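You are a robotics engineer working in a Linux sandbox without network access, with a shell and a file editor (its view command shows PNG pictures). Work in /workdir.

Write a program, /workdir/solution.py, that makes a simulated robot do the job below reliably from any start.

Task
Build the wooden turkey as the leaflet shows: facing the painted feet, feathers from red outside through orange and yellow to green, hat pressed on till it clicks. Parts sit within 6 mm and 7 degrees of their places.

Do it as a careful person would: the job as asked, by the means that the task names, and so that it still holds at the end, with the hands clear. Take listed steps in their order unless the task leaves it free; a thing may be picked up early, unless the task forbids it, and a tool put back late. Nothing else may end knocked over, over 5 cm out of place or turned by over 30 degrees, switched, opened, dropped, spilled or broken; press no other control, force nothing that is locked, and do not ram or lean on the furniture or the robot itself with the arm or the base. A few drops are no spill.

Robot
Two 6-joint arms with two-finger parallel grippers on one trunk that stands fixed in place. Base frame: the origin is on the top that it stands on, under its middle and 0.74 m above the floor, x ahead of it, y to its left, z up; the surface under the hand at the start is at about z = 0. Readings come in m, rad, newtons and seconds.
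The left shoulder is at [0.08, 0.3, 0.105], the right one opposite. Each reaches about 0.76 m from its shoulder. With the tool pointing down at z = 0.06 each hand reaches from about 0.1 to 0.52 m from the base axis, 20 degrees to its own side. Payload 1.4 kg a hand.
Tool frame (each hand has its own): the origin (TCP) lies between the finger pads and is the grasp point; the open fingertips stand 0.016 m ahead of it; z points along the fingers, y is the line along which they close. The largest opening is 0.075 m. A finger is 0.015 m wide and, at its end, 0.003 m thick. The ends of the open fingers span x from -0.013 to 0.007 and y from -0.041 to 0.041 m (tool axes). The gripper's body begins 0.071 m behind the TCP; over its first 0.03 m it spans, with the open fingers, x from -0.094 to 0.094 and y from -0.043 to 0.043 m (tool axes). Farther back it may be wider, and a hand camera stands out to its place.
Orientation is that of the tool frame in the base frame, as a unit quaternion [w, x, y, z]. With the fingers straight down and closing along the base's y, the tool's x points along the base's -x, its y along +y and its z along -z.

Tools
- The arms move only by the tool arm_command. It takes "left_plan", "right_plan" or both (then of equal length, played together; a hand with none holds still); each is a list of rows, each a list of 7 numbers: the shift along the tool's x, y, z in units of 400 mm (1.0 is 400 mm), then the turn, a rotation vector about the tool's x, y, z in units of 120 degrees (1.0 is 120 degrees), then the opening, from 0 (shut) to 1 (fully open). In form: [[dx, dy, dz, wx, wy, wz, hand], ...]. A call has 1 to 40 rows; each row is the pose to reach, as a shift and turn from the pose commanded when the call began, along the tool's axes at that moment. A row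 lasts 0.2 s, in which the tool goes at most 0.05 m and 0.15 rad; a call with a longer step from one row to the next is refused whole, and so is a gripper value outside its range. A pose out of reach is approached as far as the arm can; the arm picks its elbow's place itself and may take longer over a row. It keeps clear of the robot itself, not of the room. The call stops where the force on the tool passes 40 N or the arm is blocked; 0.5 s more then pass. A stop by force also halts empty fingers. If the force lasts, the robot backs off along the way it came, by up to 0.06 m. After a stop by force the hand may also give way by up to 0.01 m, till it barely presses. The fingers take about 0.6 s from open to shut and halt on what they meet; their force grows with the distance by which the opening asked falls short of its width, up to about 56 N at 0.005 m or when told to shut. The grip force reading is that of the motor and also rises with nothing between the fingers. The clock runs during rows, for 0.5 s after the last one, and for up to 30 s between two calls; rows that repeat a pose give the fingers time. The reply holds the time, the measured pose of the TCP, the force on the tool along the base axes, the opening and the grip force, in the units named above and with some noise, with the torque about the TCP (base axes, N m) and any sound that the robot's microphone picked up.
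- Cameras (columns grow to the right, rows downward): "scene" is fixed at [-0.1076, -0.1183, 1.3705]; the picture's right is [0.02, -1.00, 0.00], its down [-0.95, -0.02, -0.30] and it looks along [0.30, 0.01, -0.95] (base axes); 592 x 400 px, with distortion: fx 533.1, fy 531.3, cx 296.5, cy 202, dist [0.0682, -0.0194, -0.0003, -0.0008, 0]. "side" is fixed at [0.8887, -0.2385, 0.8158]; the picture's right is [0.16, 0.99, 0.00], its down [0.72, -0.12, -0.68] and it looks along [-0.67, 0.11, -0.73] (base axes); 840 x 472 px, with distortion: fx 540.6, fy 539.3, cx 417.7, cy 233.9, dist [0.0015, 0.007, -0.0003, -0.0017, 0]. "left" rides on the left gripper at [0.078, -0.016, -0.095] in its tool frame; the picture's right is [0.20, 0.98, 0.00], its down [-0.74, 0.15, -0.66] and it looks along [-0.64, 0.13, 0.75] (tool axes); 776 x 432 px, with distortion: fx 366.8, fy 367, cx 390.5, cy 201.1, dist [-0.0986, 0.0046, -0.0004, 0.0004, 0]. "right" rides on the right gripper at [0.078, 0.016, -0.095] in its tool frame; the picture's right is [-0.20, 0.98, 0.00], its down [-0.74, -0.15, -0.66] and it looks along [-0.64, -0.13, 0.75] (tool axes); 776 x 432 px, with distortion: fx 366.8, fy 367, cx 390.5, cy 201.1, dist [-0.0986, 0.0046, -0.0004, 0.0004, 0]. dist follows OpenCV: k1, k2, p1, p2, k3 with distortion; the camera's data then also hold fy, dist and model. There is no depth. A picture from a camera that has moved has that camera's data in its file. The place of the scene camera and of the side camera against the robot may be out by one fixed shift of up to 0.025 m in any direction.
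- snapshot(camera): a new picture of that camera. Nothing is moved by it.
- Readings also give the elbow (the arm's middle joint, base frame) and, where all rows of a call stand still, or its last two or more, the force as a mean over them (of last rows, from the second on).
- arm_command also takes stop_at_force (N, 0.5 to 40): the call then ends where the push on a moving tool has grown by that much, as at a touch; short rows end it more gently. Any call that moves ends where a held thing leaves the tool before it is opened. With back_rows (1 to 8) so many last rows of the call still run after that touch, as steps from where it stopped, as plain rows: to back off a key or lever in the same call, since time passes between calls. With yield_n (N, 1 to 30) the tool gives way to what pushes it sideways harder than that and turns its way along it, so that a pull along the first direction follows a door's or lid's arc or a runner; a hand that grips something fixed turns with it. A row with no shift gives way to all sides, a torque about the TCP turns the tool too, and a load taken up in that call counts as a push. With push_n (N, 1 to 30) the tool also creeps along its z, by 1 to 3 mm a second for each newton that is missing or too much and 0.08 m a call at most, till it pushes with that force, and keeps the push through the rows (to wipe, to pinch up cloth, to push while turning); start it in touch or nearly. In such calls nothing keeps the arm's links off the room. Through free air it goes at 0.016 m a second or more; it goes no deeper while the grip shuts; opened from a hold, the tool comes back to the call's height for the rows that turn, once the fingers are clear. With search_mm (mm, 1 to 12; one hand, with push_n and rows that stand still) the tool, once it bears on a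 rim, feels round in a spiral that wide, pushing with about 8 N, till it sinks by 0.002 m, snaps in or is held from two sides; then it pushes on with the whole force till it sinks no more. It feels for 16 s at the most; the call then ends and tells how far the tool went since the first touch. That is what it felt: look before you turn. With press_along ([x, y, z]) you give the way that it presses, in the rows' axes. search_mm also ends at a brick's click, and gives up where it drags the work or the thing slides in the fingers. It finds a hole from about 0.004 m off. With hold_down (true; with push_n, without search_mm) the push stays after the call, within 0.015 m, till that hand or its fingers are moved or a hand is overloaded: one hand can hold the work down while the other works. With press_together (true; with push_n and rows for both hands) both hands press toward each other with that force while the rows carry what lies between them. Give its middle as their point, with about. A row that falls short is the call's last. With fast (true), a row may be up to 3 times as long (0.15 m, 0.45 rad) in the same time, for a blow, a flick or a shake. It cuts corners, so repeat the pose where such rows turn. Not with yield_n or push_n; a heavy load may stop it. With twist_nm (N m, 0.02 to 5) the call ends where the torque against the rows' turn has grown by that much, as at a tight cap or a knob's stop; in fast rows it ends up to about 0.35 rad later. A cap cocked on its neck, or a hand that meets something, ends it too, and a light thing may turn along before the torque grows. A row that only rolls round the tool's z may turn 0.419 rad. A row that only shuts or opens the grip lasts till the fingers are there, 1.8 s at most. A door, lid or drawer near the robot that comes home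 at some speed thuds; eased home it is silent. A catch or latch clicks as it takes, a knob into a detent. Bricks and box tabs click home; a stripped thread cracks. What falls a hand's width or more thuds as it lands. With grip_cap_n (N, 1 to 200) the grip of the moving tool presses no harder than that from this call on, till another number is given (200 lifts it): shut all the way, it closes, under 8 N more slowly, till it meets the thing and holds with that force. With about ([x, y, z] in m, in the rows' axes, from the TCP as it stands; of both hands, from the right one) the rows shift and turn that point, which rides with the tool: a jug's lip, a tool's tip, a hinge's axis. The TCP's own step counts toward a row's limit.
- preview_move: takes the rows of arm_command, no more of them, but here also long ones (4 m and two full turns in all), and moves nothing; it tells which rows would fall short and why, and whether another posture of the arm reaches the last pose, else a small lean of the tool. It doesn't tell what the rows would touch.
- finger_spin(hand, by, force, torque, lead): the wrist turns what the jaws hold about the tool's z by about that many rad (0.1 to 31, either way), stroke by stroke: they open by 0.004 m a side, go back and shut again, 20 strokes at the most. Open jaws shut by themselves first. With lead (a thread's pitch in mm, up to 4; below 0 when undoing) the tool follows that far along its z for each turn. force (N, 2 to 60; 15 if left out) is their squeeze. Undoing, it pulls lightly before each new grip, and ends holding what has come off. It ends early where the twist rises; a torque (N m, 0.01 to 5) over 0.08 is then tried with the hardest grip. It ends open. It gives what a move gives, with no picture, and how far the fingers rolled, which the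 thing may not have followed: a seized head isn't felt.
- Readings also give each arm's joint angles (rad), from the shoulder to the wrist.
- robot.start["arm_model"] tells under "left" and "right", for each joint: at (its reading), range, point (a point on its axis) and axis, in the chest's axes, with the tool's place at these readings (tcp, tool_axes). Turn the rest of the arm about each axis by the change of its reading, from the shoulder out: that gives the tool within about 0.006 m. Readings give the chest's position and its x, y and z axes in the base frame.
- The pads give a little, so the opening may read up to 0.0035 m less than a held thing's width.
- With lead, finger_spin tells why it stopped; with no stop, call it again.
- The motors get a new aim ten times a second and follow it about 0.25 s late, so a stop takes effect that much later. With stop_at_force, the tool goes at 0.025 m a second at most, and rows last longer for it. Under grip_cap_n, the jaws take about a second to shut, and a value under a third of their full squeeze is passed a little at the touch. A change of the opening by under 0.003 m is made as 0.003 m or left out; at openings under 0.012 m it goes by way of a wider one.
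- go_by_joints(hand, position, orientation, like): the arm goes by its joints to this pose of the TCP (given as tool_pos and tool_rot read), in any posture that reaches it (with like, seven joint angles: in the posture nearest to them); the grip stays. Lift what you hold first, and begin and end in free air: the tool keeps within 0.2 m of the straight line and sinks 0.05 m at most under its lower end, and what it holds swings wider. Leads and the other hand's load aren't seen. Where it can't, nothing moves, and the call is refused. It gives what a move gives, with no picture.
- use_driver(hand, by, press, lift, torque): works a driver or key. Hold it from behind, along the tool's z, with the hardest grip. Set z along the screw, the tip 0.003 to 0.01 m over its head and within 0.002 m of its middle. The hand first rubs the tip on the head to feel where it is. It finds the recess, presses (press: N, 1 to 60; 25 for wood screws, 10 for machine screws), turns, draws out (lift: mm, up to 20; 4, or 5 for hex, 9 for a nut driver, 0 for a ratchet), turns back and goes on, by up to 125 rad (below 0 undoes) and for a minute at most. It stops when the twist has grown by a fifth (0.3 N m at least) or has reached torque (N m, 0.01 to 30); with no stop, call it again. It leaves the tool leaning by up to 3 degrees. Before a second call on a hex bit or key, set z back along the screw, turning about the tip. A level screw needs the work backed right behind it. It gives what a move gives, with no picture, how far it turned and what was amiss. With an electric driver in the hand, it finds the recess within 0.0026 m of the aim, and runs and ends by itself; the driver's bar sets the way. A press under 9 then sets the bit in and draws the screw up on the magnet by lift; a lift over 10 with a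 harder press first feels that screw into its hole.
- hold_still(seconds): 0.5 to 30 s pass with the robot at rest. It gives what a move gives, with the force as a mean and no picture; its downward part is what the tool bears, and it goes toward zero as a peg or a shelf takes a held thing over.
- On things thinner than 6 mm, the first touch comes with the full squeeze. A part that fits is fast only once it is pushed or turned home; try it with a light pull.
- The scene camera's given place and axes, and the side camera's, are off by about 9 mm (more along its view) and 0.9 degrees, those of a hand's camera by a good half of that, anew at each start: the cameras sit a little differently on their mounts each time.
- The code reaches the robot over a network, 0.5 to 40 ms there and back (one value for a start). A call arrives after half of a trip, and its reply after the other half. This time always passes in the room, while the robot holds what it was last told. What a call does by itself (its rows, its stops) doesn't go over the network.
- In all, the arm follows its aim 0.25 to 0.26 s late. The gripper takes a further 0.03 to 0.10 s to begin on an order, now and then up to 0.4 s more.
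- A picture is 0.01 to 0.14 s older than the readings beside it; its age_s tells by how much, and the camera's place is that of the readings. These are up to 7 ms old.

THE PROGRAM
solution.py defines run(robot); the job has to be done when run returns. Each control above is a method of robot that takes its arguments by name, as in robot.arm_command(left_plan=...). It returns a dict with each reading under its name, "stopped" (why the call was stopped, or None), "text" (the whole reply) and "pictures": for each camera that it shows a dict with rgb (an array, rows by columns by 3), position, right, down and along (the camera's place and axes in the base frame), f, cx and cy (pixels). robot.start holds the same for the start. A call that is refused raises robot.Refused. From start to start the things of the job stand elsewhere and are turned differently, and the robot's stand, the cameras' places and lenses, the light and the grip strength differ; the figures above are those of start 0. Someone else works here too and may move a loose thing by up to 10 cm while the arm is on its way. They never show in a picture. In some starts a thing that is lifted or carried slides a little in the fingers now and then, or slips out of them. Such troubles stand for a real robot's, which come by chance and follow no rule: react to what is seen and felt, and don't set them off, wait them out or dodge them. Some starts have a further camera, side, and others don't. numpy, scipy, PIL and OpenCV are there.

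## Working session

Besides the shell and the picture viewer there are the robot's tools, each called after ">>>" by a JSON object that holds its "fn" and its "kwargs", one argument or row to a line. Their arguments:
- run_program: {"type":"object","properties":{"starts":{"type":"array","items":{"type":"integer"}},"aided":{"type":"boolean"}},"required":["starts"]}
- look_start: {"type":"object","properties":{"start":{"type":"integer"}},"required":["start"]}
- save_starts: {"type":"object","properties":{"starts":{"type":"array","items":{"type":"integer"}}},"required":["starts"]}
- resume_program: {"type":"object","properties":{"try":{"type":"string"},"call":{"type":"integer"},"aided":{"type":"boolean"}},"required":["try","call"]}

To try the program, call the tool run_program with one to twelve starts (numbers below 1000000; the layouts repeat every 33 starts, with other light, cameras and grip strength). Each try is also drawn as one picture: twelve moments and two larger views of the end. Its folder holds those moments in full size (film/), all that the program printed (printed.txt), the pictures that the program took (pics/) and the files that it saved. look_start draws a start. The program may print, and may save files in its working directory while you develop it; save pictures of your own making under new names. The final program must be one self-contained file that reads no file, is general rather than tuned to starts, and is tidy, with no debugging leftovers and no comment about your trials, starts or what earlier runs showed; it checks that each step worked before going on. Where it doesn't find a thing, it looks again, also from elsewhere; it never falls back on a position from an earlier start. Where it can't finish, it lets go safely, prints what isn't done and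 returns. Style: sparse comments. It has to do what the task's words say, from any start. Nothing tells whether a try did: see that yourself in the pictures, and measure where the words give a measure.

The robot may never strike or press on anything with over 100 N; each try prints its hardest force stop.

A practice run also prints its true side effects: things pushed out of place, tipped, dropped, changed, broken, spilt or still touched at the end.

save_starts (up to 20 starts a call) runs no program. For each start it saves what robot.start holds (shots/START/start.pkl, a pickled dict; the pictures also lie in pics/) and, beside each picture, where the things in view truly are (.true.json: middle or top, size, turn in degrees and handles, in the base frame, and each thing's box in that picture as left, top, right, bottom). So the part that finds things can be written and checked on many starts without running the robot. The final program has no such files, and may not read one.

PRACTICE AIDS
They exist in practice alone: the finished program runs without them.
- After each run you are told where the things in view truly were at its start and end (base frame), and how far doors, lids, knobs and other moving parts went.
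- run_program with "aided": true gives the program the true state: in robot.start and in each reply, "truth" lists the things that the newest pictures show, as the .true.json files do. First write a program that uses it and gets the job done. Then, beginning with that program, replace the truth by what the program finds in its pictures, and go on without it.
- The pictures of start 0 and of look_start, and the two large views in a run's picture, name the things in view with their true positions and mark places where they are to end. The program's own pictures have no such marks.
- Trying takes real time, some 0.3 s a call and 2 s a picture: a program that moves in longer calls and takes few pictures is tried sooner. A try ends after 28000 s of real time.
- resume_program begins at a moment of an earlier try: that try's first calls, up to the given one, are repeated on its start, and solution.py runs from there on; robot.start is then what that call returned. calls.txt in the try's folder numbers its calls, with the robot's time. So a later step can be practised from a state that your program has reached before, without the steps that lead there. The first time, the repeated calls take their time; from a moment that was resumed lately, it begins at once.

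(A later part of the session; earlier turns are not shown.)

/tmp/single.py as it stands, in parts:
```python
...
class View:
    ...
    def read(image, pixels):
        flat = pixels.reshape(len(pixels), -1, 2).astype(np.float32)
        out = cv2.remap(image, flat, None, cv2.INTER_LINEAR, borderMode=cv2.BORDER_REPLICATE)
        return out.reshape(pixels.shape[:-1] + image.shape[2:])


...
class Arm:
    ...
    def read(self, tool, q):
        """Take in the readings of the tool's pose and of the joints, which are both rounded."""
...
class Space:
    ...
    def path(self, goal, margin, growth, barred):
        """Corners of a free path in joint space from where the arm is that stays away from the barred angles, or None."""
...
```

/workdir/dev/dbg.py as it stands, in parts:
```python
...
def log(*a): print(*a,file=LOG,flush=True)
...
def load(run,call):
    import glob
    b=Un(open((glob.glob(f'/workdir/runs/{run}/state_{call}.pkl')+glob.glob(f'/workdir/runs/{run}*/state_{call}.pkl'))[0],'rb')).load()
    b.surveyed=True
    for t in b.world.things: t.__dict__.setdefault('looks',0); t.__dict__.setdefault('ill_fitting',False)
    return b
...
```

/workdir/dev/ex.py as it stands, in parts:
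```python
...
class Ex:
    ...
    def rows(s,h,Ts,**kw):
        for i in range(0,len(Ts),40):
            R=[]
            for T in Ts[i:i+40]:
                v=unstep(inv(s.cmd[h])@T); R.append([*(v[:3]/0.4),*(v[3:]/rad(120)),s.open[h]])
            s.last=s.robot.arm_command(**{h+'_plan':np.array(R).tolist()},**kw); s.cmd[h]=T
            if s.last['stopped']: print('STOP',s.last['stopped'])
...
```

View /tmp/m.jpg

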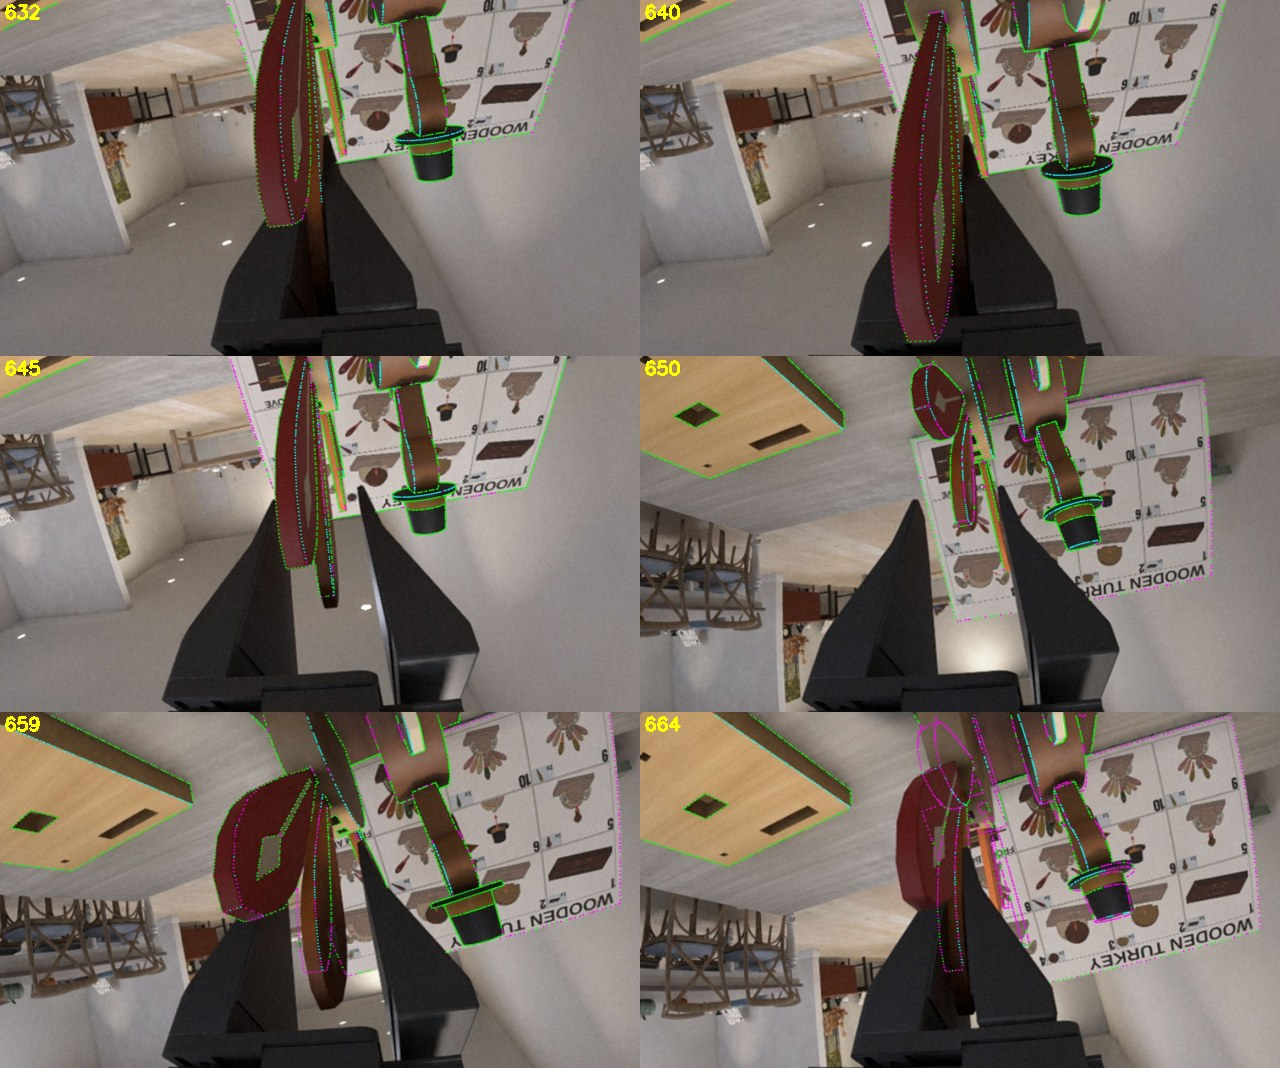

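```bash
cd /workdir; grep -c "is not in its place" runs/0[34]*/log.txt | grep -v ":0"; W=170 dev/L 041_start72 | grep -v "fingers [lr]\|confirm call.*\[\]" | awk '/=== step 5 hat/{f=1} /=== step 6/{exit} f{print}' | cut -c1-175 | grep -v "look.*left  \[\|look.*right  \["
```

```text
runs/041_start71/log.txt:1
=== step 5 hat call 317 t=340.6 real 444
 > pick call 317 hat [ 184.  -241.    14.8] right at [ 0.  0. 25.] z[ 6.  0. -8.] w28 open57 cost1.5 
  look 328 right red?(100/100,10,s0,x0)(100/100,10,s0,x0)(100/100,10,s1,x0) [5 seen]
  look 333 right hat+(81/68,154,s1,x2) [9 seen]
 > seat call 333 hat right at [ 0.6 -0.  23.4] z[ 6.  0. -8.] w28 open57 cost0.2
  DROPPING hat call 335 at [ 300.7 -197.6  336.8]
  REPLY 337 None | heard: thud, thud
!!! MISHAP call 341 the hat has slipped out of the fingers
 > recover call 341 []
 > overview call 341 
  look 344 scene  [15 seen]
  look 345 side wing?(82/82,11,s0,x0)(82/82,11,s0,x0)(100/100,10,s1,x6) [14 seen]
  FOUND hat in side at [ 271.4 -348.4   14.8] z [-0. -0. -1.] in None was None
=== step 5 hat call 345 t=363.9 real 472
 > confirm call 345 ['hat']
  look 348 right stand?(50/48,48,s0,x0)(50/48,48,s0,x0)(50/48,48,s10,x0) [3 seen]
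 > confirm call 348 ['hat']
 > pick call 353 hat [ 270.9 -347.7   15.1] right at [ 0.   0.  -7.5] z[-0.  0. 10.] w44 open74 cost0.8 
  look 361 right hat+(60/52,126,s1,x0)(60/51,126,s0,x0)(60/52,126,s14,x0) [3 seen]
  look 369 right hat+(84/55,94,s1,x0) [3 seen]
 > hand_over call 369 hat to left at [ 0.   0.  22.5] z[10.  0. -1.] w28 open48 cost0.0 site [401.5  34.5 262.3]
  look 376 right hat+(97/97,94,s0,x0) [1 seen]
  look 377 left hat+(100/95,98,s1,x7) [7 seen]
  look 380 right hat+(98/98,93,s0,x0) [1 seen]
  look 381 left hat+(100/97,81,s1,x1) [7 seen]
  look 384 right hat+(98/98,86,s0,x0) [1 seen]
  look 385 left hat+(97/95,67,s1,x2) [6 seen]
  look 392 left hat+(99/97,143,s2,x3) [6 seen]
 > seat call 392 hat left at [-0.2  0.1 22.3] z[10.  0. -1.] w28 open57 cost0.8
  look 397 left hat+(82/80,138,s1,x24)(83/81,138,s1,x24)(97/94,136,s14,x10) [2 seen]
    tip call 397 [-0.8  1.8  8. ] rot [ 1.5 -2.4  0.5] sd [0.5 0.3 0.3] F [-2.5, 2.9, -2.1]
    tip call 399 [ 0.7 -0.8 -0.4] rot [ 0.  -0.6  0.2] sd [0.6 0.8 0.9] F [0.2, 0.5, 0.9]
  look 400 left hat+(97/95,123,s1,x0) [2 seen]
    tip call 400 [ 0.2 -0.9  1.1] rot [ 0.2 -0.5  0.5] sd [0.4 0.3 0.2] F [0.2, 0.5, 0.9]
    tip call 402 [-1.2 -0.   0.3] rot [0.  0.8 0. ] sd [0.5 0.6 0.8] F [0.2, -0.4, 1.3]
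    tip call 406 [-2.1 -0.5  0.9] rot [-0.2  1.1  0. ] sd [0.5 0.7 0.8] F [-1.2, 2.5, -0.4]
    tip call 410 [-1.3 -0.2  0.3] rot [-0.2  1.  -0. ] sd [0.5 1.  0.9] F [-3.0, 3.0, -0.8]
  look 413 left head?(66/62,134,s19,x1)(66/61,133,s20,x0)(66/62,135,s41,x0) hat+(98/97,135,s10,x0) [1 seen]
    tip call 413 [-1.3 -0.6  7.3] rot [-0.1  0.7  0.1] sd [9.8 5.5 2.5] F [0.3, 1.3, -3.1]
 > helper_view call 413 
    tip call 417 [ 0.9 -0.3  0.1] rot [ 0.  -0.4  0.1] sd [9.4 5.2 2.5] F [0.6, -0.1, 1.5]
  look 418 left head?(69/66,147,s18,x1)(69/66,147,s19,x1)(70/65,146,s41,x0) hat+(97/94,126,s1,x0) [1 seen]
  look 419 right rack?(54/54,12,s1,x3)(54/54,12,s1,x3)(54/54,12,s19,x0) hat+(95/93,143,s1,x7) [6 seen]
    tip call 419 [1.9 0.6 0.8] rot [-0.3 -0.7  1.1] sd [0.7 1.2 0.4] F [0.6, -0.1, 1.5]
    tip call 421 [ 0.3 -1.1 -0. ] rot [-0.  -0.2  0.2] sd [0.7 1.3 0.7] F [-0.5, 0.1, 1.6]
  look 422 left hat+(98/95,124,s1,x0) [2 seen]
  look 423 right rack?(57/57,15,s1,x4)(57/57,15,s1,x4) hat+(95/94,141,s0,x2) [6 seen]
    tip call 423 [-0.5 -2.2 -0. ] rot [ 0.1 -0.3  0.7] sd [0.2 0.2 0.1] F [-0.5, 0.1, 1.6]
    tip call 425 [0.5 0.4 1.1] rot [-0.  -0.3 -0.2] sd [0.3 0.5 0.4] F [-0.3, -0.9, 0.8]
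  look 426 left hat+(97/94,126,s0,x0) [2 seen]
  look 427 right rack?(58/58,17,s1,x3)(58/58,17,s1,x3)(56/56,17,s19,x0) hat+(97/96,139,s0,x2) [6 seen]
    tip call 427 [0.4 0.4 1. ] rot [-0.  -0.3 -0. ] sd [0.2 0.2 0.1] F [-0.3, -0.9, 0.8]
    tip call 429 [ 0.3  0.1 -5.3] rot [-0.1 -0.1  0. ] sd [0.3 0.5 0.7] F [-0.7, 0.1, 0.7]
    tip call 431 [-0.1 -0.  -7.7] rot [-0.1  0.3 -0. ] sd [0.4 0.6 0.8] F [-0.3, 0.1, 0.9]
 > press call 433 6 F [-1.1, 0.8, 0.7]
 > press call 435 9 F [0.4, 0.1, 5.4]
  REPLY 437 stopped in row 9 (left hand): the arm was blocked; the commanded pose is now the measured one | heard: snap / stops so far: 1 / stopped in row 9 (left hand): 
!!! MISHAP call 437 the left arm was stopped: stopped in row 9 (left hand): the arm was blocked; the commanded pose is now the measured one
 > recover call 437 []
  REPLY 438 None | stops so far: 1
  REPLY 440 None | stops so far: 1
 > measure_in_hand call 440 
  REPLY 442 None | stops so far: 1
  REPLY 444 None | stops so far: 1
  look 445 right hat+(100/99,134,s6,x0) [5 seen]
  look 446 left hat+(83/80,143,s1,x1) [1 seen]
=== step 5 hat call 446 t=485.2 real 627
 > seat call 446 hat left at [ 0.3 -0.2 24. ] z[10. -0. -1.] w28 open57 cost0.8
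  REPLY 448 None | stops so far: 1
  REPLY 450 None | stops so far: 1
  look 451 left head-(27/13,95,s4,x1)(26/13,95,s6,x0)(25/14,107,s39,x11) hat+(82/80,143,s1,x1) [1 seen]
!!! MISHAP call 451 the hat or its place has shifted
 > recover call 451 [('head', 1, True)]
  REPLY 453 None | stops so far: 1
 > measure_in_hand call 453 
  REPLY 455 None | stops so far: 1
  REPLY 457 None | stops so far: 1
  REPLY 459 None | stops so far: 1
  look 460 right hat+(97/96,122,s7,x1) [4 seen]
  look 461 left hat+(82/80,143,s1,x4) [1 seen]
  look 462 left hat+(82/79,143,s1,x1) [1 seen]
  look 463 right hat+(69/66,120,s0,x2)(69/66,120,s0,x2)(96/94,121,s6,x0) [4 seen]
 > overview call 463 
  REPLY 465 None | stops so far: 1
  look 466 scene head?(18/15,33,s0,x0)(15/12,33,s0,x0)(26/21,33,s1,x2) [14 seen]
  look 467 side wing?(80/80,10,s0,x0)(80/80,10,s0,x0)(100/100,10,s1,x6) head-(23/1,58,s0,x0)(23/1,58,s0,x0)(28/7,56,s2,x4) [13 seen]
 > confirm call 467 ['head']
=== step 4 head call 467 t=511.6 real 663
  REPLY 469 None | stops so far: 1
 > set_down call 470 
  REPLY 472 None | stops so far: 1
  REPLY 474 None | stops so far: 1
  REPLY 476 None | stops so far: 1
  REPLY 478 None | stops so far: 1
  REPLY 480 None | stops so far: 1
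  REPLY 482 None | stops so far: 1
  FOUND head in left at [460.5 130.7  16.8] z [ 0.5 -0.9  0.1] in None was None
  FOUND hat in left at [480.8  78.8  20.8] z [ 0.5 -0.9  0.1] in head was None
 > confirm call 483 ['head']
  REPLY 485 None | stops so far: 1
 > confirm call 486 ['head']
  REPLY 488 None | stops so far: 1
 > confirm call 489 ['head']
  REPLY 491 None | stops so far: 1
 > confirm call 492 ['head']
  REPLY 494 None | stops so far: 1
  look 495 left yellow?(100/100,12,s2,x2)(100/100,12,s2,x2)(92/92,12,s33,x0) [6 seen]
 > pick call 495 head [455.9 133.7  19.6] left at [ 0.  0. 10.] z[-10.   0.  -0.] w16 open46 cost4.0 
  REPLY 497 None | stops so far: 1
  REPLY 499 None | stops so far: 1
  REPLY 502 None | stops so far: 1
  REPLY 505 None | stops so far: 1
  look 506 left yellow?(69/69,16,s1,x0)(62/62,16,s1,x0)(85/85,14,s4,x4) [7 seen]
  REPLY 508 None | stops so far: 1
  REPLY 510 None | stops so far: 1
  SHIFT 511 head in hand [ 4.5 -0.   2.2] 0deg
  look 511 left head+(88/82,105,s8,x4) hat-(8/5,154,s23,x2)(4/2,92,s1,x2)(8/5,99,s9,x1) [6 seen]
 > hand_over call 511 head to right at [ 0.  0. 52.] z[ 0. -5. -9.] w42 open62 cost0.0 site [415.5  14.9 301.9]
  REPLY 513 None | stops so far: 1
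  REPLY 515 None | stops so far: 1
  REPLY 517 None | stops so far: 1
  look 518 left head+(52/31,111,s1,x8)(50/30,110,s1,x8)(85/61,105,s6,x1) hat-(36/19,92,s1,x4)(32/12,100,s1,x4)(38/17,118,s9,x3) [10 seen]
  SHIFT 519 head in hand [ 4.3  0.9 -0.4] 2deg
  look 519 right head-(31/23,119,s2,x1)(32/18,115,s2,x4)(39/33,131,s13,x5) hat+(38/35,164,s2,x8)(39/34,171,s3,x7)(87/82,187,s13,x58) [1 seen]
  REPLY 521 None | stops so far: 1
  SHIFT 522 head in hand [-4.2 -0.8  0.3] 2deg
  look 522 left head+(93/66,90,s3,x18)(94/69,93,s3,x18)(92/65,90,s7,x7) hat+(38/38,38,s4,x9)(35/31,46,s4,x3)(91/91,45,s10,x11) [9 seen]
  look 523 right head+(88/85,104,s1,x3) hat-(24/21,156,s1,x2)(43/39,154,s3,x8)(54/48,148,s4,x6) [1 seen]
  REPLY 525 None | stops so far: 1
  look 526 left head+(94/46,38,s1,x1) [8 seen]
  look 527 right head+(94/85,102,s1,x3) hat?(42/41,146,s1,x11)(45/43,172,s3,x7)(52/51,183,s5,x7) [1 seen]
  REPLY 529 None | stops so far: 1
  look 530 left head+(98/57,44,s0,x0) [8 seen]
  look 531 right head+(95/87,101,s1,x1) hat-(49/46,154,s1,x4)(45/44,166,s3,x4)(45/44,180,s5,x4) [1 seen]
  REPLY 533 None | stops so far: 1
  look 534 left head+(97/35,35,s0,x0) [8 seen]
  look 535 right head+(93/85,118,s1,x3) hat-(43/42,159,s1,x2)(44/42,159,s3,x3)(46/44,159,s5,x2) [1 seen]
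  REPLY 537 None | stops so far: 1
  REPLY 539 None | stops so far: 1
  REPLY 541 None | stops so far: 1
  look 542 right head+(96/92,159,s3,x2) hat?(45/43,130,s1,x4)(49/47,141,s1,x4)(47/45,133,s4,x1) [1 seen]
 > seat call 542 head right at [ 0.  -0.6 53.9] z[ 0. -5. -9.] w42 open72 cost0.5
  REPLY 544 None | stops so far: 1
  REPLY 546 None | stops so far: 1
  REPLY 548 None | stops so far: 1
  look 549 right head+(98/97,153,s0,x0) hat?(46/43,131,s1,x5)(45/42,131,s1,x5)(46/44,138,s4,x1) [6 seen]
    tip call 549 [-3.5 -8.6 21.9] rot [-1.4  0.4 -0.1] sd [0.4 0.6 0.4] F [0.6, 0.9, 1.2]
  REPLY 551 None | stops so far: 1
    tip call 551 [2.5 3.1 3. ] rot [-0.   0.   0.3] sd [0.8 0.9 0.7] F [2.3, 1.0, 1.5]
  REPLY 553 None | stops so far: 1
    tip call 553 [-1.3  2.9  2.5] rot [ 0.3 -0.  -0.3] sd [0.8 0.9 0.7] F [2.0, 1.7, 1.5]
  REPLY 555 None | stops so far: 1
    tip call 555 [1.9 1.5 2.4] rot [ 0.1 -0.   0.3] sd [0.8 0.9 0.7] F [1.2, 1.1, 2.0]
  REPLY 557 None | stops so far: 1
    tip call 557 [-1.   1.2  2.6] rot [-0.   0.  -0.2] sd [0.9 1.  0.7] F [2.1, 2.3, 1.8]
  look 558 right head+(97/97,157,s0,x0) hat-(46/44,134,s1,x6)(45/43,132,s1,x6)(54/52,126,s4,x1) [8 seen]
    tip call 558 [-1.5  1.   3. ] rot [-0.   0.  -0.2] sd [0.2 0.3 0.2] F [2.1, 2.3, 1.8]
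  REPLY 560 None | stops so far: 1
    tip call 560 [0.9 0.  4. ] rot [ 0.1 -0.   0.2] sd [0.4 0.5 0.4] F [2.8, 1.3, 1.2]
  look 561 right head+(97/97,157,s0,x0) hat?(49/43,132,s1,x7)(49/44,132,s1,x7)(51/48,129,s4,x1) [8 seen]
    tip call 561 [1.5 0.1 3.7] rot [ 0.2 -0.1  0.2] sd [0.2 0.3 0.2] F [2.8, 1.3, 1.2]
  REPLY 563 None | stops so far: 1
    tip call 563 [-0.7  0.8  2.7] rot [ 0.1 -0.1 -0.2] sd [0.4 0.4 0.3] F [1.8, 1.4, 0.6]
  look 564 right head+(97/96,157,s0,x0) hat?(50/45,134,s1,x7)(50/45,134,s1,x7)(49/46,130,s4,x1) [8 seen]
    tip call 564 [-0.9  0.7  2.7] rot [ 0.1 -0.1 -0.3] sd [0.2 0.2 0.2] F [1.8, 1.4, 0.6]
  REPLY 566 None | stops so far: 1
    tip call 566 [-0.3 -0.2 -2.7] rot [-0.   0.1  0.1] sd [0.5 0.6 0.4] F [2.5, 0.3, 1.8]
  REPLY 568 None | stops so far: 1
    tip call 568 [-0.3 -0.1 -7.5] rot [0.1 0.1 0.1] sd [0.6 0.7 0.5] F [2.6, 0.3, 1.7]
  REPLY 570 None | stops so far: 1
  REPLY 571 None | stops so far: 1
  look 572 right head+(95/92,139,s0,x0) hat?(50/46,133,s1,x7)(50/46,132,s1,x7)(55/51,127,s4,x1) [9 seen]
    tip call 572 [ -0.2  -0.3 -19. ] rot [0.  0.1 0.2] sd [0.1 0.2 0.2] F [0.6, 0.5, 0.4]
 > let_go call 572 
  REPLY 574 None | stops so far: 1
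  REPLY 576 None | stops so far: 1
  look 577 right hat-(26/20,153,s1,x4)(25/18,151,s1,x5)(46/41,125,s3,x10) [9 seen]
=== step 5 hat call 577 t=640.2 real 832
 > pick call 577 hat [ 392.6 -140.8  205.9] right at [ 0.  0. 25.] z[ 6.  0. -8.] w28 open57 cost0.2 
  REPLY 579 None | stops so far: 1
  REPLY 581 None | stops so far: 1
  SHIFT 582 stand on table [-16.9 -10.9   0. ] 1deg
  look 582 right head?(64/64,65,s3,x1)(32/13,68,s3,x5)(97/97,38,s23,x6) hat+(21/10,156,s2,x3)(20/9,164,s1,x1)(97/92,186,s21,x14) [3 seen]
  REPLY 584 None | stops so far: 1
  SHIFT 585 stand on table [16.4 11.3  0. ] 0deg
  look 585 right head+(29/7,106,s4,x7)(25/7,106,s4,x6)(94/94,96,s27,x6) [4 seen]
  REPLY 587 None | stops so far: 1
  look 588 right wing?(60/55,36,s1,x4)(44/35,23,s9,x2)(16/12,25,s22,x15) hat+(27/12,168,s4,x5)(28/11,175,s4,x4)(98/97,176,s24,x3) [3 seen]
  REPLY 590 None | stops so far: 1
  look 591 right wing?(62/44,33,s9,x1)(33/15,38,s12,x2)(0/0,22,s23,x12) hat+(27/9,170,s4,x2)(29/10,168,s4,x2)(99/97,175,s24,x3) [3 seen]
  REPLY 593 None | stops so far: 1
!!! MISHAP call 593 the fingers shut to 20 mm on the hat
 > recover call 593 [('hat', 1, True)]
  REPLY 595 None | stops so far: 1
  REPLY 597 None | stops so far: 1
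  SHIFT 599 stand on table [-8.6 -6.3 -0. ] 0deg
  look 599 right wing?(85/85,20,s9,x1) head?(65/61,69,s3,x0)(28/12,62,s3,x2)(100/100,41,s23,x2) hat+(31/11,146,s4,x8)(32/10,151,s3,x5)(97/94,186,s18,x3) [2 seen]
=== step 5 hat call 599 t=657.0 real 851
 > pick call 599 hat [ 381.4 -147.   204.9] right at [ 0.   0.  24.5] z[ 8.  0. -6.] w28 open57 cost0.3 
  REPLY 601 None | stops so far: 1
  look 602 right head?(9/7,64,s3,x1)(9/7,64,s3,x1)(95/95,59,s25,x3) [8 seen]
  REPLY 604 None | stops so far: 1
  SHIFT 605 stand on table [ 8.9  4.4 -0. ] 1deg
  look 605 right head+(47/47,85,s4,x45)(46/46,84,s4,x45)(97/97,81,s33,x3) [9 seen]
!!! MISHAP call 605 the hat is not as it was thought to be
 > recover call 605 []
  REPLY 607 None | stops so far: 1
=== step 5 hat call 607 t=667.0 real 859
 > pick call 607 hat [ 397.3 -138.9  204.1] left at [ 0.  0. 24.] z[ 9.  0. -5.] w28 open57 cost0.4 
  REPLY 609 None | stops so far: 1
  REPLY 611 None | stops so far: 1
  REPLY 613 None | stops so far: 1
  look 614 left hat-(53/45,171,s4,x34)(44/35,158,s3,x21)(44/39,158,s5,x13) [1 seen]
!!! MISHAP call 614 the hat is not as it was thought to be
 > recover call 614 [('hat', 1, True)]
  REPLY 616 None | stops so far: 1
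  look 617 left hat-(42/35,160,s3,x20)(44/35,159,s3,x23)(43/38,169,s5,x14) [1 seen]
  FOUND hat in left at [ 382.1 -146.3  204.9] z [-0.  0.  1.] in head was [ 396.7 -139.3  204.4]
```

```bash
cd /workdir; cat > /tmp/a.py <<'EOF'
import sys; sys.path.insert(0,'/workdir/dev')
import os; os.chdir('/tmp')
from dbg import *
import glob
for d in sorted(glob.glob('/workdir/runs/03[5-9]_*')+glob.glob('/workdir/runs/04*')):
    L=open(d+'/log.txt').read()
    pr=re.findall(r' > press call (\d+) (\d+) F',L)
    if not pr or not os.path.exists(d+'/rec.pkl'): continue
    rec=pickle.load(open(d+'/rec.pkl','rb'))['rec']
    n0=int(pr[-1][0]); r=next(r for r in rec if r[0]>n0 and r[1]=='arm_command')
    hand=list(r[2])[0].split('_')[0]; rows=np.array(list(r[2].values())[0])
    # total commanded lead: sum over presses
    first=next(r for r in rec if r[0]>int(pr[0][0]) and r[1]=='arm_command')
    tot=sum(np.linalg.norm(np.array(list(q[2].values())[0])[-1,:3])*400 for q in rec if int(pr[0][0])<q[0]<=r[0] and q[1]=='arm_command')
    R=Rotation.from_quat(np.roll(r[3][hand+'_tool_rot'],-1)).as_matrix()
    print(d[-11:],[int(p[1]) for p in pr][-1],f'lead {tot:.0f} rows {len(rows)} last {np.linalg.norm(rows[-1,:3])*400:.0f} tool z {R[2,2]:.1f} Fz',r[3][hand+'_wrist_force'][2],r[3]['stopped'])
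EOF
python3 /tmp/a.py
```

```text
035_start18 9 lead 34 rows 5 last 16 tool z -0.8 Fz 7.8 None
035_start21 9 lead 59 rows 7 last 23 tool z -0.7 Fz 8.3 None
035_start22 9 lead 41 rows 5 last 16 tool z -0.7 Fz 7.9 None
035_start23 9 lead 31 rows 5 last 12 tool z -0.9 Fz 7.9 None
037_start34 9 lead 28 rows 5 last 14 tool z -0.7 Fz 8.7 None
037_start35 9 lead 35 rows 5 last 13 tool z -0.9 Fz 5.8 None
037_start36 9 lead 34 rows 5 last 14 tool z -0.8 Fz 6.4 None
037_start38 9 lead 29 rows 5 last 13 tool z -0.8 Fz 7.6 None
037_start39 9 lead 38 rows 5 last 14 tool z -0.7 Fz 7.7 None
037_start41 9 lead 70 rows 7 last 24 tool z -0.3 Fz 8.7 None
039_start42 9 lead 33 rows 5 last 15 tool z -0.7 Fz 7.5 None
039_start43 9 lead 29 rows 5 last 12 tool z -0.9 Fz 7.1 None
039_start44 9 lead 39 rows 5 last 15 tool z -0.7 Fz 5.9 None
039_start45 9 lead 32 rows 5 last 13 tool z -0.8 Fz 8.1 None
039_start46 6 lead 37 rows 9 last 37 tool z -0.5 Fz 4.8 None
039_start47 9 lead 38 rows 5 last 13 tool z -0.9 Fz 8.2 None
039_start48 9 lead 49 rows 6 last 17 tool z -0.8 Fz 8.6 None
039_start49 9 lead 30 rows 5 last 14 tool z -0.8 Fz 8.6 None
040_start50 9 lead 59 rows 7 last 25 tool z -0.5 Fz 9.4 None
040_start51 9 lead 39 rows 5 last 16 tool z -0.8 Fz 7.5 None
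040_start58 9 lead 35 rows 5 last 13 tool z -0.9 Fz 7.2 None
040_start60 9 lead 34 rows 5 last 14 tool z -0.8 Fz 7.5 None
040_start61 9 lead 44 rows 5 last 16 tool z -0.7 Fz 7.7 None
040_start62 9 lead 38 rows 5 last 15 tool z -0.8 Fz 6.0 None
040_start63 9 lead 33 rows 5 last 12 tool z -0.9 Fz 7.5 None
040_start73 9 lead 29 rows 5 last 12 tool z -0.9 Fz 7.3 None
040_start85 9 lead 40 rows 5 last 15 tool z -0.7 Fz 6.5 None
041_start66 9 lead 31 rows 5 last 13 tool z -0.8 Fz 6.9 None
041_start67 9 lead 36 rows 5 last 14 tool z -0.8 Fz 6.5 None
041_start68 9 lead 35 rows 5 last 13 tool z -0.8 Fz 5.5 None
041_start70 9 lead 35 rows 5 last 14 tool z -0.8 Fz 7.7 None
041_start71 9 lead 39 rows 5 last 15 tool z -0.7 Fz 6.1 None
041_start72 9 lead 79 rows 9 last 31 tool z -0.1 Fz 1.1 stopped in row 9 (left hand): the arm was blocked; the commanded pose is now the measured one
041_start74 9 lead 28 rows 5 last 15 tool z -0.8 Fz 7.4 None
```

```bash
cd /workdir; grep -oh "heard: [a-z, ]*" runs/0[34]*/log.txt | sort | uniq -c; W=150 dev/L 041_start74 | grep -v "fingers [lr]\|confirm call.*\[\]\|stops so far" | awk '/DROPPING wing/{f=1} f{print; n++} n>150{exit}' | grep -v "look.*left  \[\|look.*right  \[" | grep -v "^  look\|=== step\|> recover" | head -50
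```

```text
     45 heard: snap
      1 heard: snap 
     22 heard: thud
      2 heard: thud 
      9 heard: thud, thud
      3 heard: thud, thud 
      1 heard: thud, thud, thud
  DROPPING wing call 173 at [347.9 -65.5 344.7]
  REPLY 175 None | heard: thud, thud
!!! MISHAP call 179 the wing has slipped out of the fingers
 > overview call 179 
 > pick call 183 wing [ 271.3 -351.9   31.7] right at [ 4.  0. 21.] z[  0.   0. -10.] w6 open36 cost0.3 
    shortfall call 198 0.3 F [-0.7, -0.9, -2.4]
    shortfall call 198 0.3 F [-0.7, -0.9, -2.4]
 > hand_over call 199 wing to left at [48.  0. 14.] z[ 3.  0. 10.] w6 open26 cost0.0 site [445.6  33.3 251. ]
 > hand_over call 222 wing to right at [ 4.  0. 21.] z[10.  0. -3.] w6 open26 cost0.0 site [431.  -34.  317.3]
 > seat call 249 wing right at [ 3.4 -0.1 20.2] z[10. -0. -3.] w6 open36 cost0.8
    tip call 254 [-1.1 -0.4 14.9] rot [-0.1  0.2  0.1] sd [0.6 0.2 0.2] F [-3.0, -1.5, -1.7]
 > helper_view call 254 
    tip call 256 [ 1.6 -0.4  1.6] rot [-0.3  0.1 -0.3] sd [0.7 0.7 0.6] F [3.4, 0.6, 1.2]
    tip call 257 [ 1.9 -0.6  1. ] rot [-0.4  0.5 -0.4] sd [0.4 0.2 0.2] F [3.4, 0.6, 1.2]
    tip call 259 [ 1.  -1.1  1.4] rot [-0.1  0.1 -0.3] sd [0.5 0.3 0.3] F [2.6, 1.0, 0.9]
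    tip call 260 [ 1.  -1.   1.4] rot [-0.1  0.1 -0.4] sd [0.4 0.2 0.1] F [2.6, 1.0, 0.9]
    tip call 262 [-0.1 -0.2 -4.2] rot [-0.   0.1 -0. ] sd [0.5 0.5 0.4] F [3.3, 1.2, 0.4]
    tip call 264 [-0.  -0.1 -8.9] rot [-0.1  0.  -0.3] sd [0.5 0.6 0.5] F [3.1, 0.8, 0.6]
    tip call 268 [  0.5  -0.3 -19.6] rot [-0.3  0.1 -0.2] sd [0.4 0.2 0.1] F [-0.6, 0.2, 0.7]
 > let_go call 268 
 > hunt call 273 ['wing']
 > overview call 273 
  FOUND wing in scene at [390.6 105.7  25. ] z [-0.6  0.8 -0. ] in None was None
 > confirm call 279 ['wing']
 > confirm call 282 ['wing']
 > pick call 285 wing [390.6 103.8  25.1] right at [  0.   14.5 -26.5] z[ 0. -7.  7.] w9 open39 cost3.5 
!!! MISHAP call 308 the fingers shut to 0 mm on the wing
  SHIFT 314 wing on table [-1.6 23.3  0.1] 9deg
 > pick call 314 wing [388.9 127.5  25.1] right at [  0.   15.5 -21. ] z[ 0. -9.  5.] w9 open25 cost4.9 
!!! MISHAP call 331 the fingers shut to 0 mm on the wing
  SHIFT 337 wing on table [1.9 9.2 0.2] 9deg
 > confirm call 337 ['wing', 'body']
 > nudge call 347 
  FOUND wing in left at [392.9 145.4  28. ] z [-0.6  0.8 -0. ] in None was None
!!! MISHAP call 363 no way is found to set in the wing
 > confirm call 363 ['wing']
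 > confirm call 366 ['wing']
 > confirm call 369 ['wing', 'body']
 > nudge call 377 
  FOUND wing in left at [423.2 158.8  25. ] z [-0.9  0.5 -0. ] in None was None
!!! MISHAP call 393 no way is found to set in the wing
 > confirm call 393 ['wing']
 > confirm call 396 ['wing']
 > confirm call 399 ['wing', 'body']
 > nudge call 409 
!!! MISHAP call 409 no way is found to set in the wing
 > confirm call 409 ['wing', 'body']
 > nudge call 419 
!!! MISHAP call 419 no way is found to set in the wing
 > confirm call 419 ['wing', 'body']
```

```bash
cd /workdir; ls runs/041_start74/v0{29,30,31,32,33}*.jpg | xargs -n1 basename | tr '\n' ' '; dev/M 041_start74 2 0.5 $(ls runs/041_start74/v0{29,30,31,32}*.jpg | xargs -n1 basename | cut -c3-5 | awk 'NR>=2 && NR<=9' | tr '\n' ' ')
```

```text
v0292_right.jpg v0295_right.jpg v0298_right.jpg v0301_right.jpg v0304_right.jpg v0313_left.jpg v0314_right.jpg v0321_right.jpg v0324_right.jpg v0327_right.jpg v0336_left.jpg v0337_right.jpg 
```

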